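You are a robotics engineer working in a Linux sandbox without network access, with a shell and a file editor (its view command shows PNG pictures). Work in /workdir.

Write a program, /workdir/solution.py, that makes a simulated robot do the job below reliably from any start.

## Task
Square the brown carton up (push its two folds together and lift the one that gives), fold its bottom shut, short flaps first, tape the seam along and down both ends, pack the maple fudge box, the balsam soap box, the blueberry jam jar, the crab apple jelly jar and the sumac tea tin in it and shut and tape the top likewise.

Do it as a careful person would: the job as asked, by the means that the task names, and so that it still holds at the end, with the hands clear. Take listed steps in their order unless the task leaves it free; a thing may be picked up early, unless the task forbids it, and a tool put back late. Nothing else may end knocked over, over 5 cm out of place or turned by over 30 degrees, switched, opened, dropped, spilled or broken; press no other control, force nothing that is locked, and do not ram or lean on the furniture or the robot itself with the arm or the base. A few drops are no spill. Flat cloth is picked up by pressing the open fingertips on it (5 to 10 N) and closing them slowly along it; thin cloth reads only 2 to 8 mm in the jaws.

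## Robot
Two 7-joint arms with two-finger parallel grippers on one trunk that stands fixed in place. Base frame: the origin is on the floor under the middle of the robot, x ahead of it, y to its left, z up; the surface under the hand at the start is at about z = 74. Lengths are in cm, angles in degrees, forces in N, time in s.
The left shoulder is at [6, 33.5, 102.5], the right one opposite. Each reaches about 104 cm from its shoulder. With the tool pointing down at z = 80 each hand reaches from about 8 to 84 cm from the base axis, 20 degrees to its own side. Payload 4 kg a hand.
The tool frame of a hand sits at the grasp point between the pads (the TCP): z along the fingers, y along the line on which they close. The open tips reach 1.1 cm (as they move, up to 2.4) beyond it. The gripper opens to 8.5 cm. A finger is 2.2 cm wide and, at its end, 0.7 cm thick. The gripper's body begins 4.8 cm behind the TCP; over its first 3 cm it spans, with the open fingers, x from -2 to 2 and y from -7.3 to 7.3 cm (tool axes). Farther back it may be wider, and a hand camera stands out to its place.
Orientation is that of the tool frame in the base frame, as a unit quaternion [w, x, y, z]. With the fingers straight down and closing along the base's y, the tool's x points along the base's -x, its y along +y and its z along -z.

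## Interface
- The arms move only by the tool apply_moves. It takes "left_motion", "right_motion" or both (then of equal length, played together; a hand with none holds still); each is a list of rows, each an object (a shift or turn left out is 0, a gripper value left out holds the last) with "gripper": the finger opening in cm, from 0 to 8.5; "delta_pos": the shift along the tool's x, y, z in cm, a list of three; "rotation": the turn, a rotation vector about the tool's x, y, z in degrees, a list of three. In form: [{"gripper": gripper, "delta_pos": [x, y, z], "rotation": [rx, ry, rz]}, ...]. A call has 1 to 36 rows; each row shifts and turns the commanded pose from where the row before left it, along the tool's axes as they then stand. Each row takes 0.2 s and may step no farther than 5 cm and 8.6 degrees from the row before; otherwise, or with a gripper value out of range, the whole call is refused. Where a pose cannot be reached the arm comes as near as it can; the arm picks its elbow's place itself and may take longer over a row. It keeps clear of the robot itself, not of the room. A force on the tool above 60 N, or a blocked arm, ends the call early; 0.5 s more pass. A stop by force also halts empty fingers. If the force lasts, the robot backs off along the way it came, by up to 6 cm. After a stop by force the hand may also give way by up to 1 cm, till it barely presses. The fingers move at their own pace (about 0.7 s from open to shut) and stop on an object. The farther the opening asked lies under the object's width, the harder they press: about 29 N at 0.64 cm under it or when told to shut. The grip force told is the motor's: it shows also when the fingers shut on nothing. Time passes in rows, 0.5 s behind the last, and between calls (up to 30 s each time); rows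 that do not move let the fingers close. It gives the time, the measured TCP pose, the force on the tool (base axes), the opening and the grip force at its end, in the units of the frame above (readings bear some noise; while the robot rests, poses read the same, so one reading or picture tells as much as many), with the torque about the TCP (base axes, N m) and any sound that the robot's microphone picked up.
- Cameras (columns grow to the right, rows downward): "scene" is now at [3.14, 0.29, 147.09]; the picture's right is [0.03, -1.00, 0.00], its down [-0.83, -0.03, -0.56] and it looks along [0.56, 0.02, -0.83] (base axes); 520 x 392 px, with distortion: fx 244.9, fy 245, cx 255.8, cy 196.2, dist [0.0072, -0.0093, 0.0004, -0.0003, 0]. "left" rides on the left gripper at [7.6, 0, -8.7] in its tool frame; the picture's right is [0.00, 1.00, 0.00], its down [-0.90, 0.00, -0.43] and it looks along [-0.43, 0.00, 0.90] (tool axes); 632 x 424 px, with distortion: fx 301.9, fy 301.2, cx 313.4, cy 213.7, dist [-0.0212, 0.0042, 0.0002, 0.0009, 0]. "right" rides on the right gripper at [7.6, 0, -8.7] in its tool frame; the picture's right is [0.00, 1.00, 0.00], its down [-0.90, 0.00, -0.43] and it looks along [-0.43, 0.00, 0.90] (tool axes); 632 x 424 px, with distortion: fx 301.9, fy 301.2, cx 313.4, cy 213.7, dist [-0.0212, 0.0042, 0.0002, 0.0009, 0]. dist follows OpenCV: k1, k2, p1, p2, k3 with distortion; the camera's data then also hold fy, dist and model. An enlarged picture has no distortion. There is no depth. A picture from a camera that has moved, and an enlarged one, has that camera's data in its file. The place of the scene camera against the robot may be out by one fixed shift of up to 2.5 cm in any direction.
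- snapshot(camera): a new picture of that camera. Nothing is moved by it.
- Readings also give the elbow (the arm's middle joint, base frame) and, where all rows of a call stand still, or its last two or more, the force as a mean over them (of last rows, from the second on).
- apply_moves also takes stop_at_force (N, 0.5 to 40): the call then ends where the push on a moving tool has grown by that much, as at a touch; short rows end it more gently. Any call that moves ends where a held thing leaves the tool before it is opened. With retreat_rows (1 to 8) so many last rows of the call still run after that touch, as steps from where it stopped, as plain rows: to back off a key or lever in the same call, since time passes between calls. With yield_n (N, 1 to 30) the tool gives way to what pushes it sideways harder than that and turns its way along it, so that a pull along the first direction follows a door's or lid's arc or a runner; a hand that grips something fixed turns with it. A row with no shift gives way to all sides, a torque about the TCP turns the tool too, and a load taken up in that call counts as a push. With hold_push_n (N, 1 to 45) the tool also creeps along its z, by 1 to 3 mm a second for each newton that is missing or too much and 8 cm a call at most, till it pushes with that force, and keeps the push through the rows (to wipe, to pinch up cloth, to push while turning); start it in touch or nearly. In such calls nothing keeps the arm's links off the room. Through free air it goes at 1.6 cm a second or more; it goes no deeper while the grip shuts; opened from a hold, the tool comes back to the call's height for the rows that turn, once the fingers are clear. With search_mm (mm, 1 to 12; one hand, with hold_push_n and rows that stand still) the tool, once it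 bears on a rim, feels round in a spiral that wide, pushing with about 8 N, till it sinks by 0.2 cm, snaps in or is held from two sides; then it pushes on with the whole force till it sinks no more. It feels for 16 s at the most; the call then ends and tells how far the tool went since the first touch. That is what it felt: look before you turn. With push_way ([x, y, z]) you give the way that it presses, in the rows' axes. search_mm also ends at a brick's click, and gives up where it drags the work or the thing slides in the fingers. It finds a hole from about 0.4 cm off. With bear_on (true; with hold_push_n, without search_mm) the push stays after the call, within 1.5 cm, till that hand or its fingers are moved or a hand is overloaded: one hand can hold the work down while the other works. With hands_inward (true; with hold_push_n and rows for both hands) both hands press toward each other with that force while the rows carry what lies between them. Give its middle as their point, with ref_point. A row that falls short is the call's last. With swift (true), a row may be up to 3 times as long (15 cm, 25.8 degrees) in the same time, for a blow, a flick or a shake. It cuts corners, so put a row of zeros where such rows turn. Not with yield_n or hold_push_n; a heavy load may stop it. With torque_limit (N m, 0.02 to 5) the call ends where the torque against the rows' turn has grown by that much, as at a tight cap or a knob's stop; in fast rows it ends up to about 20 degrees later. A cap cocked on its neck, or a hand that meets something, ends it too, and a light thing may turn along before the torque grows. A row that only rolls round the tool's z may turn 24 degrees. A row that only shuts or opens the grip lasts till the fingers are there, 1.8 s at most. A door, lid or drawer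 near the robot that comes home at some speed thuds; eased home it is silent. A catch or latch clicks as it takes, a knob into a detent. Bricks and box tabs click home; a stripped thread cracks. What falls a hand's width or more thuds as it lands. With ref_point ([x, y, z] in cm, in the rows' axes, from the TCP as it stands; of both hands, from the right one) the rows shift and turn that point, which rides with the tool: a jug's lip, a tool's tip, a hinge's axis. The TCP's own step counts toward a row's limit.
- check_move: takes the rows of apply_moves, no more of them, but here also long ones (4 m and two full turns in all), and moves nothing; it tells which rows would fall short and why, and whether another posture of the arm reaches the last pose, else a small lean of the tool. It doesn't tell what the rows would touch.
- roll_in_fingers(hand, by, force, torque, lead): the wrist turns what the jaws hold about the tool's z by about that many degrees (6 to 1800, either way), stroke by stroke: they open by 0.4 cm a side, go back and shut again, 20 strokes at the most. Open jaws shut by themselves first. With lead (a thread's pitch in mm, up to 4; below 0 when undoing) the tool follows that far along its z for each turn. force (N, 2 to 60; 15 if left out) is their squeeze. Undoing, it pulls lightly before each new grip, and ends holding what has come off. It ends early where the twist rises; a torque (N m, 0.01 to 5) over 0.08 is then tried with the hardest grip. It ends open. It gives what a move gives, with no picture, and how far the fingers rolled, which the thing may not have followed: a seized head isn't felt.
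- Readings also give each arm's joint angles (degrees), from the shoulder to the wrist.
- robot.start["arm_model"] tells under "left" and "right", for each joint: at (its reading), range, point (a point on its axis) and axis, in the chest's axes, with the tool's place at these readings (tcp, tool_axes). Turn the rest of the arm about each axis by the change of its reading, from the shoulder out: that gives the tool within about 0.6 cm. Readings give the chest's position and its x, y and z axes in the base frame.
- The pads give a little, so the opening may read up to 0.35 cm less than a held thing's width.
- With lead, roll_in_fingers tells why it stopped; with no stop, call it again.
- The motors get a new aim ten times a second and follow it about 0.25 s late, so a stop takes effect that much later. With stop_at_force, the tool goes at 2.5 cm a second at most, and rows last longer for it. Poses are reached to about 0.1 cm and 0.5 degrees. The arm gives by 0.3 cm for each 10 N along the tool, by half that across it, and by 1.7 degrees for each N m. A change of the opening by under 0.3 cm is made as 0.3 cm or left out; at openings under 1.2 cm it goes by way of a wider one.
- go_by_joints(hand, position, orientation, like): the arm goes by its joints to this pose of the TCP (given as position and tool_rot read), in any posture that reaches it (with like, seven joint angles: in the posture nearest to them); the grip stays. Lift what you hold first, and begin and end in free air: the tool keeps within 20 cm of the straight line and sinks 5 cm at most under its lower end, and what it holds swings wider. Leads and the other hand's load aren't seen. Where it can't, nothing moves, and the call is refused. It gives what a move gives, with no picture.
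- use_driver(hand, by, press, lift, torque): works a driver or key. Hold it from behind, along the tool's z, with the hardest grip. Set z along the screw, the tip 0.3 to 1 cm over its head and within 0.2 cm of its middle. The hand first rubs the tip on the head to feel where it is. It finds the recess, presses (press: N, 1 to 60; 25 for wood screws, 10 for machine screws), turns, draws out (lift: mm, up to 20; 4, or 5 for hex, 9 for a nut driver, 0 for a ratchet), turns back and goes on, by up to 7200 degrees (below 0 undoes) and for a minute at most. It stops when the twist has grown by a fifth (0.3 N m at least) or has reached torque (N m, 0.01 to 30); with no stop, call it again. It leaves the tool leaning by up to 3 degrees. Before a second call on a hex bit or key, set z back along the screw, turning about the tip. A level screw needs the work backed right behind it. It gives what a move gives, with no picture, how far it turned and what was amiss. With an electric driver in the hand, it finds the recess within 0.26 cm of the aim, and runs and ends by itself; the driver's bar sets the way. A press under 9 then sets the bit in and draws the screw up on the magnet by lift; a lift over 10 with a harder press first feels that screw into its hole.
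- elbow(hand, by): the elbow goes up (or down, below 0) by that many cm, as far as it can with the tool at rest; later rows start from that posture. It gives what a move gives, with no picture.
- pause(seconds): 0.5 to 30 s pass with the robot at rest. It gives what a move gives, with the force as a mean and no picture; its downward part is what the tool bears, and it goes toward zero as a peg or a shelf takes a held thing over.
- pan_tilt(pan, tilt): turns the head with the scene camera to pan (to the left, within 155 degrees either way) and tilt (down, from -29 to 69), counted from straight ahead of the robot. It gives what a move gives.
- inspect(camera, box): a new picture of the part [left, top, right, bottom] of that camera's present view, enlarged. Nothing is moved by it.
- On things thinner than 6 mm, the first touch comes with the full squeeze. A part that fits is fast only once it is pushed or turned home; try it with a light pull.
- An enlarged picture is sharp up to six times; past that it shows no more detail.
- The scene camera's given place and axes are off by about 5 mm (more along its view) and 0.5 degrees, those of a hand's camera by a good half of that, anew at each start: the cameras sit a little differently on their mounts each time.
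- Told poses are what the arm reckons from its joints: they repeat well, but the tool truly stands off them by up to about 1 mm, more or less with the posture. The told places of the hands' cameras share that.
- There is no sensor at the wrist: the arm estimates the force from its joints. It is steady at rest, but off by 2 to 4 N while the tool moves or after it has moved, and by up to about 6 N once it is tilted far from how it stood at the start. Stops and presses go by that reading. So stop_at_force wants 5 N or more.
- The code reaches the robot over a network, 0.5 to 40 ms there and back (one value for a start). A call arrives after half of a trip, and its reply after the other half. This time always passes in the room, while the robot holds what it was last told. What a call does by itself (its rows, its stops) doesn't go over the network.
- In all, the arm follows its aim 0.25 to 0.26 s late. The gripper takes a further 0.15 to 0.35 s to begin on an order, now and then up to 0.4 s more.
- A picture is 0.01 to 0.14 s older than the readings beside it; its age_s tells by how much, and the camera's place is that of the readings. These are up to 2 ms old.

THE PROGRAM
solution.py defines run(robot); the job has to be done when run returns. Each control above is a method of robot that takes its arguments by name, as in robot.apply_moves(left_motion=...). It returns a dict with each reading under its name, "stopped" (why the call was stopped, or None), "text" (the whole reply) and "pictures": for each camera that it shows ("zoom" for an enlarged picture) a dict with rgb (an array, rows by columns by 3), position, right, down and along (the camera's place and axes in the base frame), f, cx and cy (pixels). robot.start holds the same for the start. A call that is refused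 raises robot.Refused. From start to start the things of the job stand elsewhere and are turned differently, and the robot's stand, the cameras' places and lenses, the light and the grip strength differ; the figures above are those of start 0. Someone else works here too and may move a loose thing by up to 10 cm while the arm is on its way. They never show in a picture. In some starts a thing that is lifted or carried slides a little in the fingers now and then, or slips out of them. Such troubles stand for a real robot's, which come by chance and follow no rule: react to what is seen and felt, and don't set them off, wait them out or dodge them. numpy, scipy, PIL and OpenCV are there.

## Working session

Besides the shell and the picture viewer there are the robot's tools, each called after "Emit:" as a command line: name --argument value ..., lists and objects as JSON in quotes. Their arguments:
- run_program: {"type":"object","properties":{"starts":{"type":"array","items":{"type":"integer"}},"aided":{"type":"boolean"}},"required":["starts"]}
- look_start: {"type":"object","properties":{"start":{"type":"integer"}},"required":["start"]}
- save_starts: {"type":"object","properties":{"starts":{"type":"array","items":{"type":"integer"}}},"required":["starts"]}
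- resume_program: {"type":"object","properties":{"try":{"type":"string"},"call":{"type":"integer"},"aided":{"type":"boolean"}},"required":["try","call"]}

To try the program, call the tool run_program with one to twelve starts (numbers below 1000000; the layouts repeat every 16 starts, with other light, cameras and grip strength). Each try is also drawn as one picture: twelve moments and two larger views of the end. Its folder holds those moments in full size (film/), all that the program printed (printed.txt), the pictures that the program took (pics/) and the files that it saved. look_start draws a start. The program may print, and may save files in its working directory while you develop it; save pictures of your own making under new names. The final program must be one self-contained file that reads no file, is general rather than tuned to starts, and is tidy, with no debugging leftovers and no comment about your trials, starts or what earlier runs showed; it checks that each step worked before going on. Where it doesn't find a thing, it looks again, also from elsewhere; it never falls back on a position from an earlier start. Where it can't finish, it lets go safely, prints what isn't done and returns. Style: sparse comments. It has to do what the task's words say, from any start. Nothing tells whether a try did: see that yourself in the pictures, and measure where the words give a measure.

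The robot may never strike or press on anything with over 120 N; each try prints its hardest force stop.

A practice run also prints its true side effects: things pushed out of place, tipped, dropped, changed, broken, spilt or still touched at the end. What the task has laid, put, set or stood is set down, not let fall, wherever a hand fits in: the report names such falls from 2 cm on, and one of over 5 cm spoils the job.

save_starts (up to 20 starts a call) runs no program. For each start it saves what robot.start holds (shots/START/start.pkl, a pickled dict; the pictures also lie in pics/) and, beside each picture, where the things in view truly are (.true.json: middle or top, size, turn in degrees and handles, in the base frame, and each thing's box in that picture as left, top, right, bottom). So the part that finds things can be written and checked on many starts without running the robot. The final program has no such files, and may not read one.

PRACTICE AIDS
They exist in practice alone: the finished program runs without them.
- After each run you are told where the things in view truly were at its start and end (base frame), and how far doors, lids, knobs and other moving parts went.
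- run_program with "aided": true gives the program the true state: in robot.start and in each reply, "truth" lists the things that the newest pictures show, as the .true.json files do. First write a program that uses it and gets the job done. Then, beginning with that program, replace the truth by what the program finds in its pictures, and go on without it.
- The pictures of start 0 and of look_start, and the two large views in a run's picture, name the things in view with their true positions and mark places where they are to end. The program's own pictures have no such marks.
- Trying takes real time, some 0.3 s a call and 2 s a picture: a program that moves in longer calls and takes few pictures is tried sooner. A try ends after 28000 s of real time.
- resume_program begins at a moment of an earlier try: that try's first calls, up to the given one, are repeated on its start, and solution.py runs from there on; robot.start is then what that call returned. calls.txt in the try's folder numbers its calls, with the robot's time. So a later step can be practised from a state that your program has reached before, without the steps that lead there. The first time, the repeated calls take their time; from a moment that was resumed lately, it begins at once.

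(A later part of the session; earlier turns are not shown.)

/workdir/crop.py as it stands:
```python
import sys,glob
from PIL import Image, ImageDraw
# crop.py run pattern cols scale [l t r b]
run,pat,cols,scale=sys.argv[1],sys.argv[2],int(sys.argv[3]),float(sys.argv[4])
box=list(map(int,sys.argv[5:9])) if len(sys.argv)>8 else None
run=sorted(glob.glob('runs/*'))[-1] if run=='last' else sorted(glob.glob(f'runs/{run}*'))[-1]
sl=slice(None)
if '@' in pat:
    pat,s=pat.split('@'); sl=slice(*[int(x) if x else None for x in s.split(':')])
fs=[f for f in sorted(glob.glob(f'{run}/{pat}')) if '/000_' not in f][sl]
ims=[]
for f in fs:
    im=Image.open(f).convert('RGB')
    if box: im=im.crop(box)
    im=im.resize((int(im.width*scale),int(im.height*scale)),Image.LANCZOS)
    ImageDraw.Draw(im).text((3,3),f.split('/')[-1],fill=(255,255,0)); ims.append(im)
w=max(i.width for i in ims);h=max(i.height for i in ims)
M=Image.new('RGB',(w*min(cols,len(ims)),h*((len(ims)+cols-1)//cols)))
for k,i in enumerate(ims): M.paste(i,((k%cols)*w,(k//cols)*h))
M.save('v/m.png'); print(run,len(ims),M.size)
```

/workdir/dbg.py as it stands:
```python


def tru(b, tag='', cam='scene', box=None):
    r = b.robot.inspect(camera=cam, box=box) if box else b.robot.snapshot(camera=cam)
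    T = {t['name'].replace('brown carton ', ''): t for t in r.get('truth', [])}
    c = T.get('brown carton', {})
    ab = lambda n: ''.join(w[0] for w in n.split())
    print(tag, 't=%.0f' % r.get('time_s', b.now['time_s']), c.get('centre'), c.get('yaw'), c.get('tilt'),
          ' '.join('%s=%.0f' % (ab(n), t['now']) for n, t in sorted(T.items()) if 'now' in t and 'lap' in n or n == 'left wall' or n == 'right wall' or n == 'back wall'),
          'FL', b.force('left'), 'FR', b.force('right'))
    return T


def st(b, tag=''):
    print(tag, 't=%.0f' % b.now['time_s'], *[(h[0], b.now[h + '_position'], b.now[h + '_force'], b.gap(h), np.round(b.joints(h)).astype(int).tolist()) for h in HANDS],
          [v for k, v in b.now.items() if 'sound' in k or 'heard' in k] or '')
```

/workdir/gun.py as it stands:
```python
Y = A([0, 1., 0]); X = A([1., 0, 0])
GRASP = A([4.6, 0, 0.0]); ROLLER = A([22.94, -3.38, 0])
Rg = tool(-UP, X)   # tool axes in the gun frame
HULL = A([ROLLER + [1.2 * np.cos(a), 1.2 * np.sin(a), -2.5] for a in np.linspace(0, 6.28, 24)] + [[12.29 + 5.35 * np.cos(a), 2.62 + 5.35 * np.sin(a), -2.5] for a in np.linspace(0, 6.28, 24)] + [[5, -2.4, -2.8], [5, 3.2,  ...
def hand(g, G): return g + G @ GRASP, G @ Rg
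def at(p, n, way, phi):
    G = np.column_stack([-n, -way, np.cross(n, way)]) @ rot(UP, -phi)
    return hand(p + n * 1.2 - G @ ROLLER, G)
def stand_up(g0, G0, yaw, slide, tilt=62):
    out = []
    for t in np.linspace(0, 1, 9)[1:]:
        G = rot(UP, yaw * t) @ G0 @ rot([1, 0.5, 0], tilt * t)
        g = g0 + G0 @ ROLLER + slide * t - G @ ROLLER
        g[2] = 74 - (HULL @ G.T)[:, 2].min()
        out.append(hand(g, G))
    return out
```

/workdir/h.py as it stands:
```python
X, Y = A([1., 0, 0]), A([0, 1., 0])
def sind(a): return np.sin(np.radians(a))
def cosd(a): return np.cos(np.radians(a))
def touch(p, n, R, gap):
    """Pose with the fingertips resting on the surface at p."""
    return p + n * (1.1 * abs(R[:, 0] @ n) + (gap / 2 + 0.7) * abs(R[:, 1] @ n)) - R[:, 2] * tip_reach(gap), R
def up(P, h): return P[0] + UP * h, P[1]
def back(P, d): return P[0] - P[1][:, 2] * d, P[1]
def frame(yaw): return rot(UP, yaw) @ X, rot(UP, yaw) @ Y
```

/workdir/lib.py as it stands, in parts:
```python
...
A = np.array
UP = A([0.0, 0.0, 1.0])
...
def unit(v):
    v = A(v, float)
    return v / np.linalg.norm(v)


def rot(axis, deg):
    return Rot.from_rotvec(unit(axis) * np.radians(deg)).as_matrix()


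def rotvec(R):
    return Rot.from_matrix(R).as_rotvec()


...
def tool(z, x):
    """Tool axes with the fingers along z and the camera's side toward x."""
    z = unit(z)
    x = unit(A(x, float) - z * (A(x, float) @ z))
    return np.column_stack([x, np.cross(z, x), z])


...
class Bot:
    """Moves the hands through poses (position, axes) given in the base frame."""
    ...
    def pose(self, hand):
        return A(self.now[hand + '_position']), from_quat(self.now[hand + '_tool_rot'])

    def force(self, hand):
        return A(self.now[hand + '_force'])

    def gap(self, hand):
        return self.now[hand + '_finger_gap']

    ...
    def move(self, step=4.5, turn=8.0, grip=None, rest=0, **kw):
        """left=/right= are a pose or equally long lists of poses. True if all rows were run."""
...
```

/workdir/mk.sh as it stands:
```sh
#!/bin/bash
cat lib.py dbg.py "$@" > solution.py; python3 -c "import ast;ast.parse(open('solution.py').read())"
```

View /workdir/v/m.png

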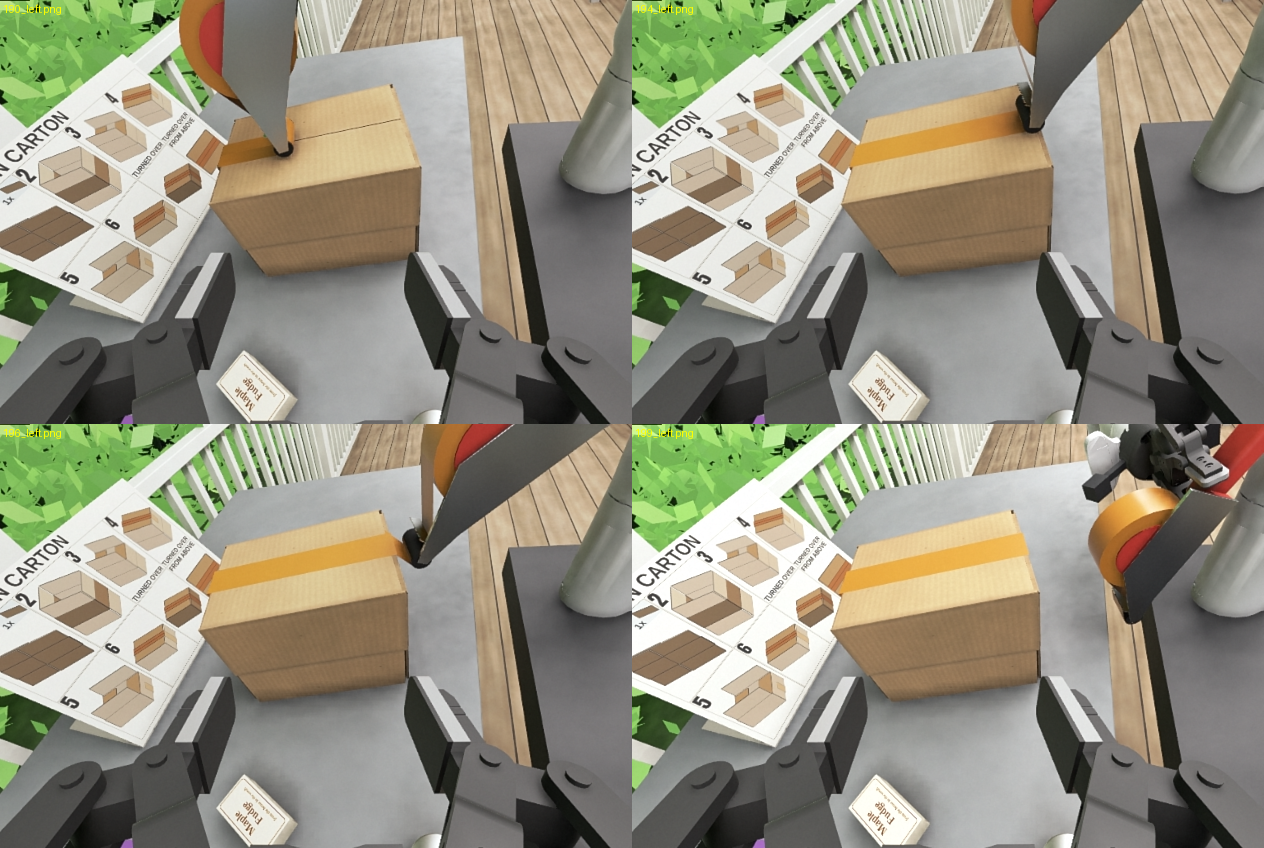

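```bash
cd /workdir && python3 crop.py last 'pics/*zoom.png' 3 0.8
```

```text
runs/029_start7 3 (1248, 313)
```

View /workdir/v/m.png

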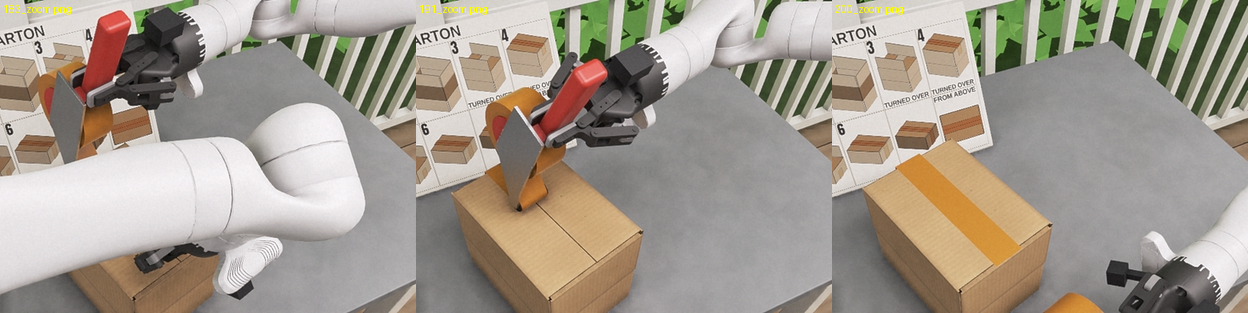

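```bash
cd /workdir && python3 -c "
from PIL import Image
a=Image.open('runs/029_start7/pics/200_zoom.png'); print(a.size)
b=Image.open('runs/029_start7/pics/196_left.png').crop((330,40,480,190)).resize((600,600),Image.LANCZOS)
a=a.crop((20,150,320,392)).resize((744,600),Image.LANCZOS)
m=Image.new('RGB',(1344,600)); m.paste(a,(0,0)); m.paste(b,(744,0)); m.save('v/m.png')"
```

```text
(520, 392)
```

View /workdir/v/m.png

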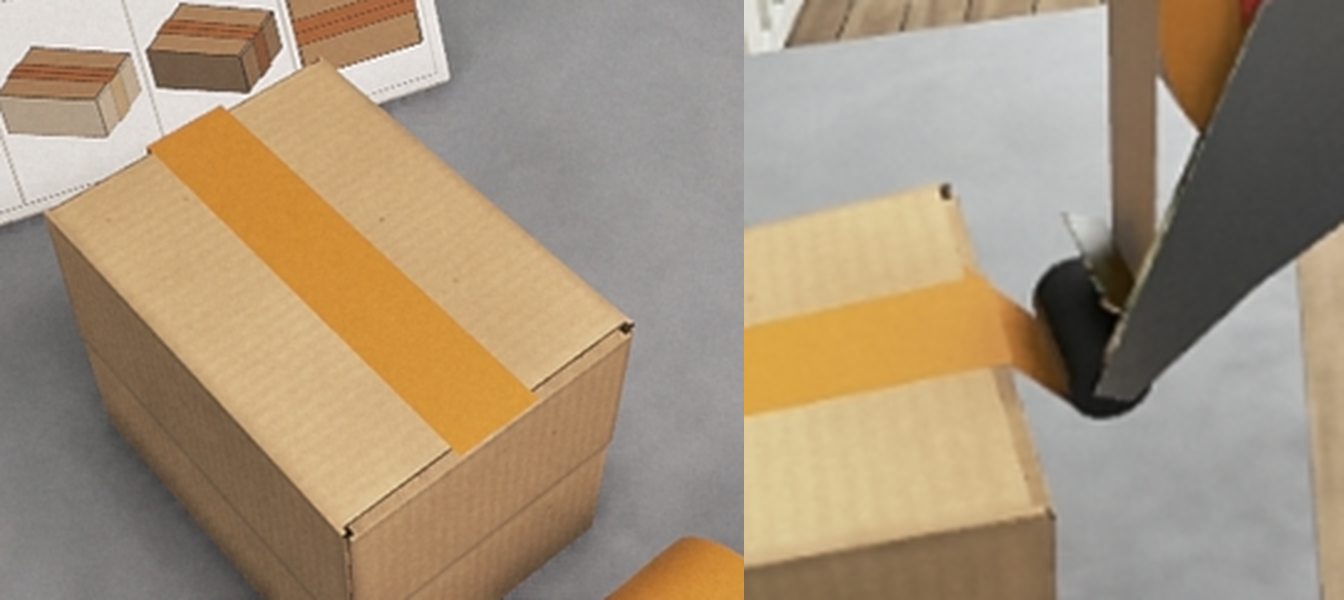

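```bash
cd /workdir
cat > e.py <<'E'
def run(robot):
    b = Bot(robot)
    c = A([45.3, -19.85, 92.87]); s, l = frame(15)
    b.aim['right'] = b.pose('right')
    b.move(right=at(c + s * 2 - UP * 0.3, UP, -s, -20), step=0.7); st(b, 'mid')
    L = b.pose('left')
    for i in range(2):
        b.move(left=back(L, 4), step=1)
    R = tool(-UP * cosd(40) - l * sind(40), -l)
    P = touch(c + l * 6.8 + s * 0, UP, R, 5)
    b.move(left=[(L[0] + l * 12 + UP * 5 - s * 2, L[1]), (P[0] + UP * 4 + l * 5, R), up(P, 0.5)], grip={'left': 5})
    st(b, 'L there')
    b.move(left=b.aim['left'], rest=5, hold_push_n=22, bear_on=True, push_way=(R.T @ -UP).tolist())
    st(b, 'L bears')
    tru(b, 'look', cam='left')
    b.move(right=at(c - s * 6 - UP * 0.3, UP, -s, -35), step=1); st(b, '-6')
    b.move(right=at(c - s * 12.33 - UP * 0.3, UP, -s, -48), step=1); st(b, '-12')
    e = c - s * 12.33
    b.move(right=[at(e - (UP * cosd(a) - s * sind(a)) * 0.3, UP * cosd(a) - s * sind(a), -s * cosd(a) - UP * sind(a), -48 + a * 84 / 90) for a in range(15, 91, 15)], turn=4)
    st(b, 'corner')
    tru(b, 'scene', box=[200, 130, 360, 270])
    for d in (2, 4, 6):
        b.move(right=at(e - UP * d + s * 0.4, -s, -UP, 36), step=0.7); st(b, 'down%d' % d)
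    tru(b, 'scene', box=[200, 130, 360, 270])
    for phi in (40, 44, 48, 52, 56, 60):
        b.move(right=at(e - UP * 6 + s * 0.4, -s, -UP, phi), turn=2); st(b, 'phi%d' % phi)
    tru(b, 'scene', box=[200, 130, 360, 270])
E
./mk.sh h.py gun.py e.py
```

```text
(no output)
```

Emit:
resume_program --try "runs/028_start7" --call 142 --aided true

```text
start 7: the program ran to its end; ended at 311 s after 21 calls; force stops 0; side effects: gift carton front bottom is still touched; gift tape gun is still touched; picture: runs/030_start7/film.png
truly, at the start (base frame, cm): brown carton middle [42.0, -9.5, 74.2], turned -90.0 degrees; maple fudge box middle [49.1, 7.8, 75.7], turned -24.0 degrees; brown carton inside top [37.5, -9.5, 82.8], turned -90.0 degrees; balsam soap box middle [48.7, 28.8, 75.4], turned -76.0 degrees; blueberry jam jar middle [61.5, 16.0, 77.0], turned -51.0 degrees; crab apple jelly jar middle [28.8, 28.1, 77.0], turned 13.0 degrees; sumac tea tin middle [28.4, 7.9, 77.1], turned -94.0 degrees; brown carton back top flap middle [51.4, -26.5, 75.2], turned to 0.0 degrees (shut 90.0, open 0.0); brown carton front top flap middle [51.4, -9.5, 74.2], turned to 0.0 degrees (shut 90.0, open 0.0); brown carton left top flap middle [51.0, -6.0, 74.9], turned to 0.0 degrees (shut 90.0, open 0.0); brown carton back wall middle [42.0, -26.5, 75.2], turned to 178.0 degrees (shut 90.0, open 0.0); brown carton left wall middle [42.0, -6.0, 74.9], turned to 2.0 degrees (shut 90.0, open 0.0); brown carton back bottom flap middle [32.6, -26.5, 75.2], turned to 0.0 degrees (shut 90.0, open 0.0); brown carton front bottom flap middle [32.6, -9.5, 74.2], turned to 0.0 degrees (shut 90.0, open 0.0); brown carton left bottom flap middle [33.0, -6.0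, 74.9], turned to 0.0 degrees (shut 90.0, open 0.0); carton leaflet middle [82.9, -18.0, 87.3], turned -90.0 degrees
truly, at the end (base frame, cm): brown carton middle [43.4, -11.7, 87.6], turned -165.0 degrees; maple fudge box middle [49.1, 7.8, 75.7], turned -24.0 degrees; brown carton inside top [45.6, -20.1, 92.1], turned -165.0 degrees; balsam soap box middle [48.7, 28.8, 75.4], turned -76.0 degrees; blueberry jam jar middle [61.5, 16.0, 77.0], turned -51.0 degrees; crab apple jelly jar middle [28.8, 28.1, 77.0], turned 13.0 degrees; sumac tea tin middle [28.4, 7.9, 77.1], turned -94.0 degrees; brown carton front bottom flap middle [44.5, -15.9, 92.7], turned to 90.3 degrees (shut 90.0, open 0.0); red tape gun middle [29.3, -24.0, 101.7], turned 16.0 degrees; brown carton left bottom flap middle [53.2, -18.1, 92.3], turned to 90.0 degrees (shut 90.0, open 0.0); brown carton right bottom flap middle [38.0, -22.2, 92.3], turned to 90.0 degrees (shut 90.0, open 0.0); brown carton back bottom flap middle [46.8, -24.3, 92.7], turned to 90.2 degrees (shut 90.0, open 0.0); brown carton left wall middle [57.4, -16.9, 87.6], turned to 89.8 degrees (shut 90.0, open 0.0); brown carton right wall middle [33.9, -23.3, 87.6], turned to 89.8 degrees (shut 90.0, open 0.0); brown carton front top flap middle [43.3, -11.6, 78.3], turned to -1.5 degrees (shut 90.0, open 0.0); brown carton back wall middle [47.9, -28.5, 87.6], turned to 90.2 degrees (shut 90.0, open 0.0)
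truly, parts that move: brown carton back top flap turns from 90 (shut) to 0 (open) degrees: 0 at the start, 0 to 0 on the way, 0 at the end; brown carton front top flap turns from 90 (shut) to 0 (open) degrees: 0 at the start, -1.8 to 1.1 on the way, -1.5 at the end; brown carton left top flap turns from 90 (shut) to 0 (open) degrees: 0 at the start, 0 to 0 on the way, 0 at the end; brown carton back wall turns from 90 (shut) to 0 (open) degrees: 178 at the start, 90.2 to 178 on the way, 90.2 at the end; brown carton left wall turns from 90 (shut) to 0 (open) degrees: 2 at the start, 2 to 89.8 on the way, 89.8 at the end; brown carton back bottom flap turns from 90 (shut) to 0 (open) degrees: 0 at the start, 0 to 90.3 on the way, 90.2 at the end; brown carton front bottom flap turns from 90 (shut) to 0 (open) degrees: 0 at the start, 0 to 90.3 on the way, 90.3 at the end; brown carton left bottom flap turns from 90 (shut) to 0 (open) degrees: 0 at the start, 0 to 90 on the way, 90 at the end
22.2], 5.15, [6, 35, -48, 107, -165, -12, -158]) ('r', [22.38, -25.93, 108.63], [7.4, 1.7, -0.4], 2.23, [-90, 71, -84, 126, -17, 72, -25]) ['rip']
corner t=302 ('l', [43.4, -12.4, 95.06], [-1.5, 1.4, 21.6], 5.15, [6, 35, -48, 107, -165, -12, -158]) ('r', [20.03, -26.54, 106.35], [3.8, 0.1, -1.1], 2.2, [-93, 75, -82, 129, -12, 72, -21]) ['rip']
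scene t=302 [43.2, -11.8, 87.6] -165.0 90 bbf=90 bw=90 fbf=90 ftf=-2 lbf=90 lw=90 rbf=90 rtf=0 rw=90 FL [-1.5  1.4 21.6] FR [ 3.8  0.1 -1.1]
down2 t=303 ('l', [43.4, -12.4, 95.06], [-1.7, 1.6, 22.2], 5.15, [6, 35, -48, 107, -165, -12, -158]) ('r', [20.11, -26.59, 104.37], [3.5, 0.4, -1.7], 2.2, [-92, 77, -79, 129, -10, 71, -20]) 
down4 t=304 ('l', [43.4, -12.4, 95.06], [-1.6, 1.4, 22.0], 5.15, [6, 35, -48, 107, -165, -12, -158]) ('r', [20.12, -26.59, 102.34], [3.3, 1.2, -2.5], 2.2, [-92, 79, -77, 129, -6, 70, -20]) 
down6 t=306 ('l', [43.4, -12.4, 95.06], [-1.6, 1.7, 22.1], 5.15, [6, 35, -48, 107, -165, -12, -158]) ('r', [20.09, -26.57, 100.37], [4.7, 2.0, -2.1], 2.2, [-92, 81, -74, 129, -4, 69, -18]) 
scene t=306 [43.2, -11.8, 87.6] -165.0 90 bbf=90 bw=90 fbf=90 ftf=-2 lbf=90 lw=90 rbf=90 rtf=0 rw=90 FL [-1.6  1.7 22.1] FR [ 4.7  2.  -2.1]
phi40 t=307 ('l', [43.4, -12.4, 95.06], [-1.3, 1.3, 22.0], 5.15, [6, 35, -48, 107, -165, -12, -158]) ('r', [21.0, -26.3, 101.19], [3.8, 1.9, -5.2], 2.2, [-90, 79, -74, 128, -6, 69, -20]) 
phi44 t=308 ('l', [43.4, -12.4, 95.06], [-1.5, 1.1, 21.7], 5.15, [6, 35, -48, 107, -165, -12, -158]) ('r', [22.04, -26.0, 102.02], [2.7, 0.4, -4.6], 2.2, [-88, 77, -74, 127, -9, 69, -23]) 
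phi48 t=308 ('l', [43.4, -12.4, 95.06], [-1.3, 1.2, 21.8], 5.15, [6, 35, -48, 107, -165, -12, -158]) ('r', [23.06, -25.81, 102.77], [1.3, 0.3, -2.8], 2.23, [-86, 75, -74, 126, -11, 69, -26]) ['snap']
phi52 t=309 ('l', [43.4, -12.38, 95.06], [-1.0, 1.1, 21.1], 5.15, [6, 35, -48, 107, -165, -12, -158]) ('r', [23.86, -25.48, 103.55], [-2.6, -0.9, 0.7], 2.23, [-85, 74, -74, 125, -13, 70, -30]) 
phi56 t=310 ('l', [43.55, -12.32, 95.06], [-0.2, 1.8, 22.5], 5.15, [7, 35, -47, 107, -165, -12, -158]) ('r', [24.91, -25.14, 104.2], [-7.0, -3.4, 4.2], 2.23, [-83, 72, -74, 124, -16, 70, -33]) 
phi60 t=311 ('l', [43.54, -12.32, 95.06], [-0.5, 1.3, 22.2], 5.15, [7, 35, -47, 107, -165, -12, -158]) ('r', [25.92, -24.86, 104.88], [-9.9, -4.5, 9.2], 2.23, [-81, 71, -73, 123, -18, 71, -35]) 
scene t=311 [43.4, -11.7, 87.6] -165.0 90 bbf=90 bw=90 fbf=90 ftf=-2 lbf=90 lw=90 rbf=90 rtf=0 rw=90 FL [-0.5  1.3 22.2] FR [-9.9 -4.5  9.2]
```

```bash
cd /workdir && head -9 runs/030_start7/printed.txt | cut -c1-260; python3 crop.py last 'pics/*zoom.png@1:' 3 1.0
```

```text
mid t=286 ('l', [36.61, -22.5, 94.55], [-5.9, -3.1, 18.8], 7.42, [59, 53, -39, 60, -120, -86, -112]) ('r', [44.29, -20.17, 111.97], [6.6, 1.8, 4.0], 2.59, [-57, 66, -74, 94, -28, 75, -53]) ['rip']
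!! stopped in row 4 (left hand): the held thing left the tool; the commanded pose is now the measured one []
L there t=293 ('l', [43.24, -11.97, 95.59], [0.6, 0.6, 1.5], 4.97, [6, 34, -48, 106, -166, -15, -158]) ('r', [44.29, -20.17, 112.13], [5.9, 0.3, 4.7], 2.48, [-57, 66, -74, 94, -28, 76, -53]) 
L bears t=295 ('l', [43.39, -12.31, 95.07], [-1.7, 2.8, 22.7], 5.15, [6, 35, -48, 107, -165, -12, -158]) ('r', [44.28, -20.2, 112.14], [5.9, -0.3, 5.1], 2.48, [-57, 65, -74, 94, -28, 76, -53]) 
look t=295 [43.2, -11.8, 87.6] -165.0 90 bbf=90 bw=90 fbf=90 ftf=-1 lbf=90 lw=90 rbf=90 rtf=0 rw=90 FL [-1.7  2.8 22.7] FR [ 5.9 -0.3  5.1]
-6 t=298 ('l', [43.39, -12.39, 95.06], [-1.7, 1.5, 22.3], 5.15, [6, 35, -48, 107, -165, -12, -158]) ('r', [31.97, -23.41, 110.74], [7.3, 0.8, 1.5], 2.27, [-75, 66, -80, 114, -24, 72, -36]) ['rip, rip, rip']
-12 t=300 ('l', [43.39, -12.4, 95.06], [-1.5, 1.4, 22.2], 5.15, [6, 35, -48, 107, -165, -12, -158]) ('r', [22.38, -25.93, 108.63], [7.4, 1.7, -0.4], 2.23, [-90, 71, -84, 126, -17, 72, -25]) ['rip']
corner t=302 ('l', [43.4, -12.4, 95.06], [-1.5, 1.4, 21.6], 5.15, [6, 35, -48, 107, -165, -12, -158]) ('r', [20.03, -26.54, 106.35], [3.8, 0.1, -1.1], 2.2, [-93, 75, -82, 129, -12, 72, -21]) ['rip']
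scene t=302 [43.2, -11.8, 87.6] -165.0 90 bbf=90 bw=90 fbf=90 ftf=-2 lbf=90 lw=90 rbf=90 rtf=0 rw=90 FL [-1.5  1.4 21.6] FR [ 3.8  0.1 -1.1]
runs/030_start7 3 (1560, 392)
```

View /workdir/v/m.png

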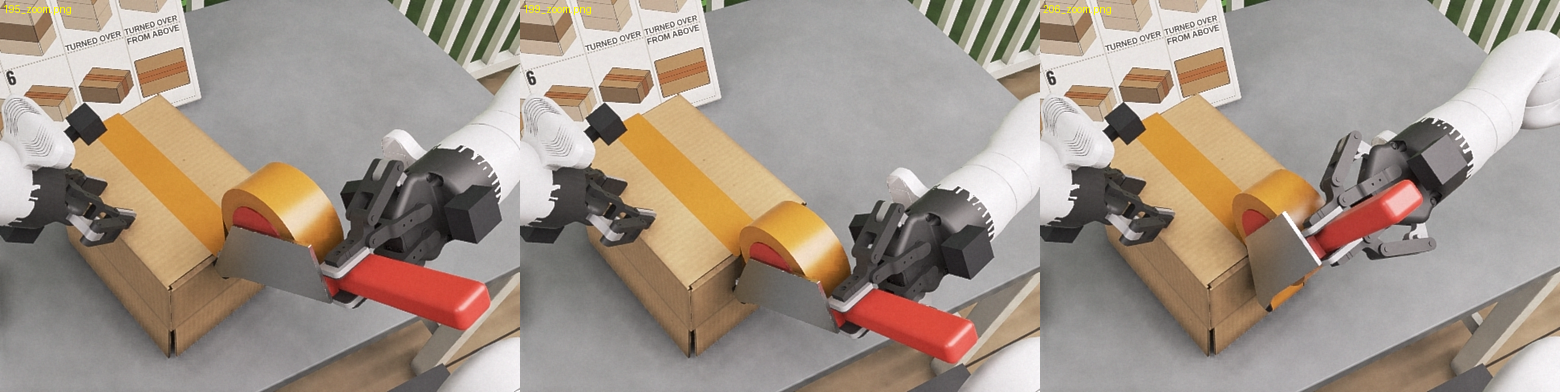

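```bash
cd /workdir && tail -2 runs/030_start7/calls.txt; cat > e.py <<'E'
def run(robot):
    b = Bot(robot)
    c = A([45.3, -19.85, 92.87]); s, l = frame(15)
    e = c - s * 12.33
    b.aim['right'] = b.pose('right')
    b.move(right=at(e - UP * 6 - s * 2, -s, -UP, 60), step=1); st(b)
    b.move(right=[at(e + UP * 4 - s * 2, -s, -UP, 60), at(c - l * 18 + UP * 2 - s * 4, UP, -s, -20)], step=3); st(b)
    L = b.pose('left')
    for i in range(2):
        b.move(left=back(L, 6), step=1)
    b.move(left=back(L, 12))
    tru(b, 'scene', box=[210, 160, 310, 260])
    p = c + s * 17 + l * 20 + UP * 6
    z = unit(c + s * 12 - UP * 6 - p)
    P = (p, tool(rot(np.cross(z, UP), 0) @ z, s + UP * 0.3))
    b.move(left=P); st(b)
    tru(b, 'left', cam='left')
E
./mk.sh h.py gun.py e.py
```

```text
162 311.2 s apply_moves
163 311.2 s inspect
```

Emit:
resume_program --try "runs/030_start7" --call 163 --aided true

```text
start 7: the program ran to its end; ended at 321 s after 8 calls; force stops 0; side effects: gift tape gun is still touched; picture: runs/031_start7/film.png
truly, at the start (base frame, cm): brown carton middle [42.0, -9.5, 74.2], turned -90.0 degrees; maple fudge box middle [49.1, 7.8, 75.7], turned -24.0 degrees; brown carton inside top [37.5, -9.5, 82.8], turned -90.0 degrees; balsam soap box middle [48.7, 28.8, 75.4], turned -76.0 degrees; blueberry jam jar middle [61.5, 16.0, 77.0], turned -51.0 degrees; crab apple jelly jar middle [28.8, 28.1, 77.0], turned 13.0 degrees; sumac tea tin middle [28.4, 7.9, 77.1], turned -94.0 degrees; brown carton back top flap middle [51.4, -26.5, 75.2], turned to 0.0 degrees (shut 90.0, open 0.0); brown carton front top flap middle [51.4, -9.5, 74.2], turned to 0.0 degrees (shut 90.0, open 0.0); brown carton left top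 flap middle [51.0, -6.0, 74.9], turned to 0.0 degrees (shut 90.0, open 0.0); brown carton back wall middle [42.0, -26.5, 75.2], turned to 178.0 degrees (shut 90.0, open 0.0); brown carton left wall middle [42.0, -6.0, 74.9], turned to 2.0 degrees (shut 90.0, open 0.0); brown carton back bottom flap middle [32.6, -26.5, 75.2], turned to 0.0 degrees (shut 90.0, open 0.0); brown carton front bottom flap middle [32.6, -9.5, 74.2], turned to 0.0 degrees (shut 90.0, open 0.0); brown carton left bottom flap middle [33.0, -6.0, 74.9], turned to 0.0 degrees (shut 90.0, open 0.0); carton leaflet middle [82.9, -18.0, 87.3], turned -90.0 degrees
truly, at the end (base frame, cm): brown carton middle [42.8, -10.6, 87.6], turned -164.0 degrees; maple fudge box middle [49.1, 7.8, 75.7], turned -24.0 degrees; brown carton inside top [45.1, -19.0, 92.1], turned -164.0 degrees; balsam soap box middle [48.7, 28.8, 75.4], turned -76.0 degrees; blueberry jam jar middle [61.5, 16.0, 77.0], turned -51.0 degrees; crab apple jelly jar middle [28.8, 28.1, 77.0], turned 13.0 degrees; sumac tea tin middle [28.4, 7.9, 77.1], turned -94.0 degrees; red tape gun middle [46.4, -38.5, 110.9], turned 13.0 degrees; brown carton front bottom flap middle [44.0, -14.8, 92.7], turned to 90.2 degrees (shut 90.0, open 0.0); brown carton left bottom flap middle [52.7, -16.8, 92.3], turned to 90.0 degrees (shut 90.0, open 0.0); brown carton left wall middle [56.9, -15.7, 87.6], turned to 89.8 degrees (shut 90.0, open 0.0); brown carton back bottom flap middle [46.3, -23.2, 92.7], turned to 90.2 degrees (shut 90.0, open 0.0); brown carton front top flap middle [42.8, -10.8, 78.3], turned to 2.2 degrees (shut 90.0, open 0.0); brown carton left top flap middle [56.9, -15.7, 78.7], turned to -0.0 degrees (shut 90.0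, open 0.0); brown carton right bottom flap middle [37.6, -21.1, 92.3], turned to 90.0 degrees (shut 90.0, open 0.0); brown carton back wall middle [47.5, -27.3, 87.6], turned to 90.2 degrees (shut 90.0, open 0.0)
truly, parts that move: brown carton back top flap turns from 90 (shut) to 0 (open) degrees: 0 at the start, 0 to 0 on the way, 0 at the end; brown carton front top flap turns from 90 (shut) to 0 (open) degrees: 0 at the start, -1.8 to 2.2 on the way, 2.2 at the end; brown carton left top flap turns from 90 (shut) to 0 (open) degrees: 0 at the start, 0 to 0 on the way, -0 at the end; brown carton back wall turns from 90 (shut) to 0 (open) degrees: 178 at the start, 90.2 to 178 on the way, 90.2 at the end; brown carton left wall turns from 90 (shut) to 0 (open) degrees: 2 at the start, 2 to 89.8 on the way, 89.8 at the end; brown carton back bottom flap turns from 90 (shut) to 0 (open) degrees: 0 at the start, 0 to 90.3 on the way, 90.2 at the end; brown carton front bottom flap turns from 90 (shut) to 0 (open) degrees: 0 at the start, 0 to 90.3 on the way, 90.2 at the end; brown carton left bottom flap turns from 90 (shut) to 0 (open) degrees: 0 at the start, 0 to 90 on the way, 90 at the end
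 t=312 ('l', [43.53, -12.32, 95.06], [-1.2, 1.5, 22.9], 5.15, [7, 35, -47, 107, -165, -12, -158]) ('r', [24.92, -25.49, 103.91], [5.9, 0.7, -2.2], 2.23, [-84, 71, -73, 124, -15, 70, -33]) 
 t=315 ('l', [43.52, -12.33, 95.06], [-1.3, 1.5, 23.1], 5.15, [7, 35, -47, 107, -165, -12, -158]) ('r', [43.35, -39.19, 114.53], [3.8, 1.4, -3.5], 2.23, [-68, 68, -73, 72, -23, 104, -60]) 
!! stopped in row 3 (left hand): the held thing left the tool; the commanded pose is now the measured one []
scene t=318 [42.8, -10.6, 87.6] -164.0 90 bbf=90 bw=90 fbf=90 ftf=2 lbf=90 lw=90 rbf=90 rw=90 FL [0.9 0.5 0.1] FR [ 4.2  1.3 -3.1]
!! None [('left hand out of reach, approached as far as the arm can', 'row 8 (row 8: joint 5, 7 at its end (1 is at the shoulder); short by 1.1 cm and 6.0 degrees)')]
 t=321 ('l', [52.63, 1.66, 100.14], [2.3, 1.1, -0.9], 4.97, [-31, 55, -73, 96, -176, -37, -175]) ('r', [43.38, -39.24, 114.47], [4.3, 2.0, -3.5], 2.23, [-68, 68, -73, 72, -23, 104, -60]) 
left t=321 [42.8, -10.6, 87.6] -164.0 90 bbf=90 bw=90 fbf=90 ftf=2 lbf=90 ltf=-0 lw=90 rbf=90 rw=90 FL [ 2.3  1.1 -0.9] FR [ 4.3  2.  -3.5]
```

```bash
cd /workdir && python3 crop.py last 'pics/*zoom.png@-1:' 1 1.4; cp v/m.png v/a.png; python3 crop.py last 'pics/*left.png@-1:' 1 1.0; python3 -c "
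from PIL import Image
a=Image.open('v/a.png'); b=Image.open('v/m.png'); m=Image.new('RGB',(a.width+b.width,a.height)); m.paste(a,(0,0)); m.paste(b,(a.width,0)); m.save('v/m.png')"
```

```text
runs/031_start7 1 (728, 548)
runs/031_start7 1 (632, 424)
```

View /workdir/v/m.png

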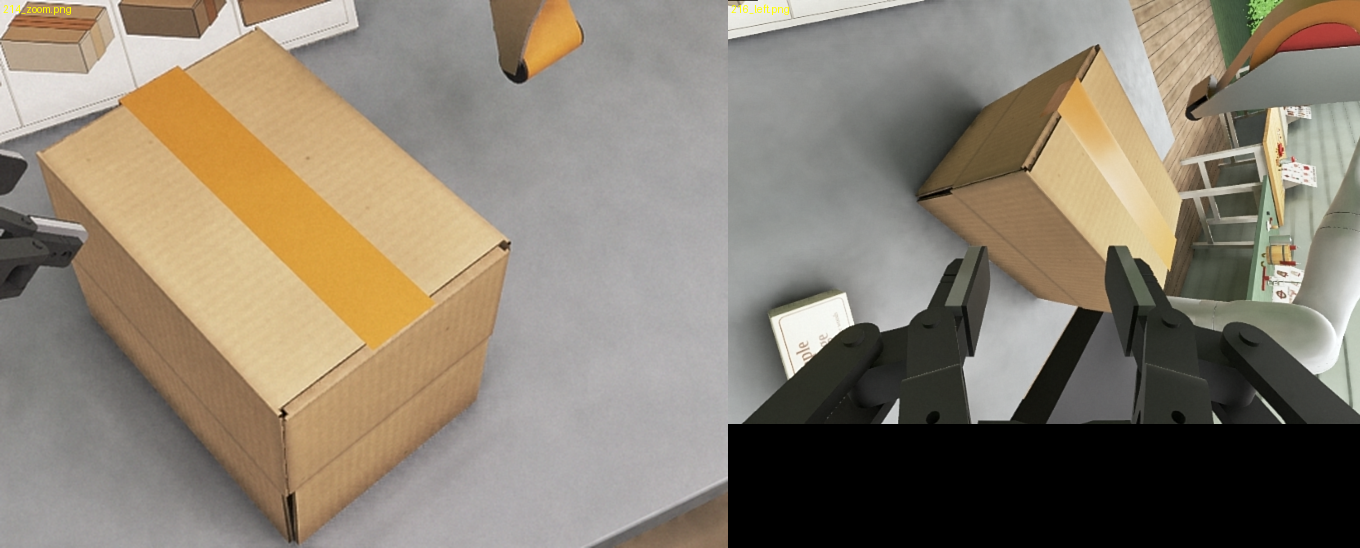

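```bash
cd /workdir
sed -n 130,140p runs/028_start7/calls.txt; cat > e.py <<'E'
def run(robot):
    b = Bot(robot)
    c = A([45.3, -19.85, 92.87]); s, l = frame(15)
    P0 = c + s * 12.33 - UP * 6
    b.aim['right'] = at(P0 + s * 1, s, UP, -70)
    def rep(tag): print(tag, np.round([b.force('right') @ s, b.force('right')[2], A(b.now['right_torque']) @ l], 2), b.gap('right'), b.now.get('heard'), np.round(b.pose('right')[0] - b.aim['right'][0], 2), np.round(np.degrees(rotvec(b.aim['right'][1].T @ b.pose('right')[1])), 1))
    rep('free')
    for d in (0.3, 0, -0.3, -0.6, -0.9, -1.2):
        b.move(right=at(P0 + s * d, s, UP, -70), step=0.3, rest=2); rep('d%.1f' % d)
    for h in (1, 2, 3, 4, 5, 6):
        b.move(right=at(P0 - s * 1.2 + UP * h, s, UP, -70), step=0.5); rep('h%d' % h)
    tru(b, 'top', box=[200, 100, 360, 240])
E
./mk.sh h.py gun.py e.py
```

```text
130 262.3 s apply_moves
131 265.4 s apply_moves
132 266.5 s go_by_joints
133 269.8 s apply_moves
134 270.7 s apply_moves
135 272.0 s pan_tilt
136 272.1 s snapshot
137 274.2 s apply_moves
138 275.9 s apply_moves
139 277.6 s apply_moves
140 280.6 s apply_moves
```

Emit:
resume_program --try "runs/028_start7" --call 136 --aided true

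```text
start 7: the program ran to its end; ended at 285 s after 13 calls; force stops 0; side effects: gift carton back bottom is still touched; gift carton front bottom is still touched; gift tape gun is still touched; picture: runs/032_start7/film.png
truly, at the start (base frame, cm): brown carton middle [42.0, -9.5, 74.2], turned -90.0 degrees; maple fudge box middle [49.1, 7.8, 75.7], turned -24.0 degrees; brown carton inside top [37.5, -9.5, 82.8], turned -90.0 degrees; balsam soap box middle [48.7, 28.8, 75.4], turned -76.0 degrees; blueberry jam jar middle [61.5, 16.0, 77.0], turned -51.0 degrees; crab apple jelly jar middle [28.8, 28.1, 77.0], turned 13.0 degrees; sumac tea tin middle [28.4, 7.9, 77.1], turned -94.0 degrees; brown carton back top flap middle [51.4, -26.5, 75.2], turned to 0.0 degrees (shut 90.0, open 0.0); brown carton front top flap middle [51.4, -9.5, 74.2], turned to 0.0 degrees (shut 90.0, open 0.0); brown carton left top flap middle [51.0, -6.0, 74.9], turned to 0.0 degrees (shut 90.0, open 0.0); brown carton back wall middle [42.0, -26.5, 75.2], turned to 178.0 degrees (shut 90.0, open 0.0); brown carton left wall middle [42.0, -6.0, 74.9], turned to 2.0 degrees (shut 90.0, open 0.0); brown carton back bottom flap middle [32.6, -26.5, 75.2], turned to 0.0 degrees (shut 90.0, open 0.0); brown carton front bottom flap middle [32.6, -9.5, 74.2], turned to 0.0 degrees (shut 90.0, open 0.0); brown carton left bottom flap middle [33.0, -6.0, 74.9], turned to 0.0 degrees (shut 90.0, open 0.0); carton leaflet middle [82.9, -18.0, 87.3], turned -90.0 degrees
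truly, at the end (base frame, cm): brown carton middle [43.1, -11.4, 87.6], turned -165.0 degrees; maple fudge box middle [49.1, 7.8, 75.7], turned -24.0 degrees; brown carton inside top [45.3, -19.8, 92.1], turned -165.0 degrees; balsam soap box middle [48.7, 28.8, 75.4], turned -76.0 degrees; blueberry jam jar middle [61.5, 16.0, 77.0], turned -51.0 degrees; crab apple jelly jar middle [28.8, 28.1, 77.0], turned 13.0 degrees; sumac tea tin middle [28.4, 7.9, 77.1], turned -94.0 degrees; brown carton right bottom flap middle [37.7, -21.9, 92.3], turned to 90.0 degrees (shut 90.0, open 0.0); red tape gun middle [66.8, -14.0, 104.2], turned -175.0 degrees; brown carton right wall middle [33.5, -23.0, 87.6], turned to 89.9 degrees (shut 90.0, open 0.0); brown carton back bottom flap middle [46.4, -24.1, 92.7], turned to 90.3 degrees (shut 90.0, open 0.0); brown carton front bottom flap middle [44.2, -15.6, 92.7], turned to 90.3 degrees (shut 90.0, open 0.0); brown carton back wall middle [47.6, -28.2, 87.6], turned to 90.1 degrees (shut 90.0, open 0.0); brown carton right top flap middle [33.5, -23.0, 78.7], turned to 0.0 degrees (shut 90.0, open 0.0); brown carton left bottom flap middle [52.9, -17.8, 92.3], turned to 90.0 degrees (shut 90.0, open 0.0); brown carton front top flap middle [43.1, -11.5, 78.3], turned to 0.9 degrees (shut 90.0, open 0.0)
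truly, parts that move: brown carton back top flap turns from 90 (shut) to 0 (open) degrees: 0 at the start, 0 to 0 on the way, 0 at the end; brown carton front top flap turns from 90 (shut) to 0 (open) degrees: 0 at the start, 0 to 0.9 on the way, 0.9 at the end; brown carton left top flap turns from 90 (shut) to 0 (open) degrees: 0 at the start, 0 to 0 on the way, 0 at the end; brown carton back wall turns from 90 (shut) to 0 (open) degrees: 178 at the start, 90.1 to 178 on the way, 90.1 at the end; brown carton left wall turns from 90 (shut) to 0 (open) degrees: 2 at the start, 2 to 89.9 on the way, 89.9 at the end; brown carton back bottom flap turns from 90 (shut) to 0 (open) degrees: 0 at the start, 0 to 90.3 on the way, 90.3 at the end; brown carton front bottom flap turns from 90 (shut) to 0 (open) degrees: 0 at the start, 0 to 90.3 on the way, 90.3 at the end; brown carton left bottom flap turns from 90 (shut) to 0 (open) degrees: 0 at the start, 0 to 90 on the way, 90 at the end
free [ 5.13 -4.2  -0.25] 2.2 None [ 0.02 -0.02 -0.01] [ 0.1 -0.4 -0.1]
d0.3 [ 6.63 -3.9  -0.27] 2.2 None [-0.01 -0.07  0.  ] [ 0.2 -0.1  0.2]
d0.0 [ 9.63 -4.9  -0.48] 2.2 None [ 0.04 -0.06  0.08] [ 0.2 -0.1 -0.3]
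d-0.3 [ 9.32 -5.2  -0.79] 2.2 None [ 0.11 -0.03 -0.05] [ 0.3 -0.2 -0.6]
d-0.6 [10.09 -4.8  -1.  ] 2.2 None [0.11 0.05 0.09] [ 0.2 -0.1 -1. ]
d-0.9 [11.12 -4.4  -1.12] 2.23 None [ 0.17 -0.01  0.11] [ 0.2 -0.1 -1.3]
d-1.2 [11.6  -3.4  -1.29] 2.27 None [ 0.15 -0.04  0.09] [ 0.2 -0.2 -1.4]
h1 [ 8.1  -5.1  -0.99] 2.27 None [ 0.19 -0.05  0.04] [ 0.3 -0.1 -1.1]
h2 [ 9.41 -4.8  -0.98] 2.27 rip [ 0.18 -0.09  0.07] [ 0.2 -0.1 -1.3]
h3 [ 9.13 -5.8  -0.93] 2.27 None [ 0.18 -0.06  0.06] [ 0.3 -0.2 -1.2]
h4 [ 9.89 -7.2  -0.95] 2.27 None [ 0.15 -0.07  0.02] [ 0.2 -0.1 -1.2]
h5 [ 9.82 -7.1  -0.97] 2.27 rip [ 0.11 -0.03  0.01] [ 0.2 -0.1 -1.3]
h6 [ 8.48 -8.3  -1.01] 2.27 None [ 0.16 -0.06  0.03] [ 0.2 -0.1 -1.2]
top t=285 [43.1, -11.4, 87.6] -165.0 90 bbf=90 bw=90 fbf=90 ftf=1 lbf=90 rbf=90 rtf=0 rw=90 FL [-6.2 -3.1 19.1] FR [ 8.7  0.3 -8.3]
```

```bash
cd /workdir && tail -1 runs/032_start7/calls.txt; cat > e.py <<'E'
def run(robot):
    b = Bot(robot)
    c = A([45.3, -19.85, 92.87]); s, l = frame(15)
    def rep(tag): print(tag, np.round([b.force('right') @ s, b.force('right')[2], A(b.now['right_torque']) @ l], 2), b.gap('right'), b.now.get('heard'))
    e = c + s * 12.33
    b.aim['right'] = at(e - s * 1.2, s, UP, -70)
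    b.move(right=[at(e - (s * cosd(a) + UP * sind(a)) * (1.2 - a / 90 * 0.7), s * cosd(a) + UP * sind(a), UP * cosd(a) - s * sind(a), -70 + a * 0.4) for a in range(15, 91, 15)], turn=4); rep('corner')
    b.move(right=at(c + s * 7 - UP * 0.5, UP, -s, -35), step=1); rep('7')
    b.move(right=at(c + s * 2 - UP * 0.5, UP, -s, -35), step=1); rep('2')
    L = b.pose('left')
    for i in range(2):
        b.move(left=up(L, 4), step=1)
    R = tool(-UP * cosd(40) - l * sind(40), -l)
    P = touch(c + l * 6.8 + s * 0, UP, R, 5)
    b.move(left=[(L[0] + l * 12 + UP * 5 - s * 2, L[1]), (P[0] + UP * 4 + l * 5, R), up(P, 0.5)], grip={'left': 5})
    b.move(left=b.aim['left'], rest=5, hold_push_n=22, bear_on=True, push_way=(R.T @ -UP).tolist())
    rep('L')
    b.move(right=at(c - s * 6 - UP * 0.6, UP, -s, -45), step=1); rep('-6')
    b.move(right=at(c - s * 12.33 - UP * 0.7, UP, -s, -55), step=1); rep('-12')
    e = c - s * 12.33
    b.move(right=[at(e - (UP * cosd(a) - s * sind(a)) * (0.7 + 0.6 * a / 90), UP * cosd(a) - s * sind(a), -s * cosd(a) - UP * sind(a), -55 + a * 88 / 90) for a in range(15, 91, 15)], turn=4)
    rep('corner')
    for d in (1, 2, 3, 4, 5, 6):
        b.move(right=at(e - UP * d + s * 1.3, -s, -UP, 33), step=0.5); rep('down%d' % d)
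    for phi in (37, 41, 45, 49, 53):
        b.move(right=at(e - UP * 6 + s * (1.3 - (phi - 33) / 20), -s, -UP, phi), turn=2); rep('phi%d' % phi)
        if 'snap' in b.now.get('heard', ''): break
    b.move(right=at(e - UP * 6 - s * 2, -s, -UP, 53), step=1); st(b)
    b.move(right=[at(e + UP * 4 - s * 2, -s, -UP, 53), at(c - l * 18 + UP * 2 - s * 4, UP, -s, -20)], step=3); st(b)
    L = b.pose('left')
    for i in range(2):
        b.move(left=up(L, 4), step=1)
    b.move(left=back(up(L, 4), 10))
    tru(b, 'scene', box=[210, 160, 310, 260])
    p = c + s * 19 + l * 20 + UP * 6
    z = unit(c + s * 12 - UP * 6 - p)
    b.move(left=(p, tool(z, s + UP * 0.3))); st(b)
    tru(b, 'left', cam='left')
E
./mk.sh h.py gun.py e.py
```

```text
149 284.7 s inspect
```

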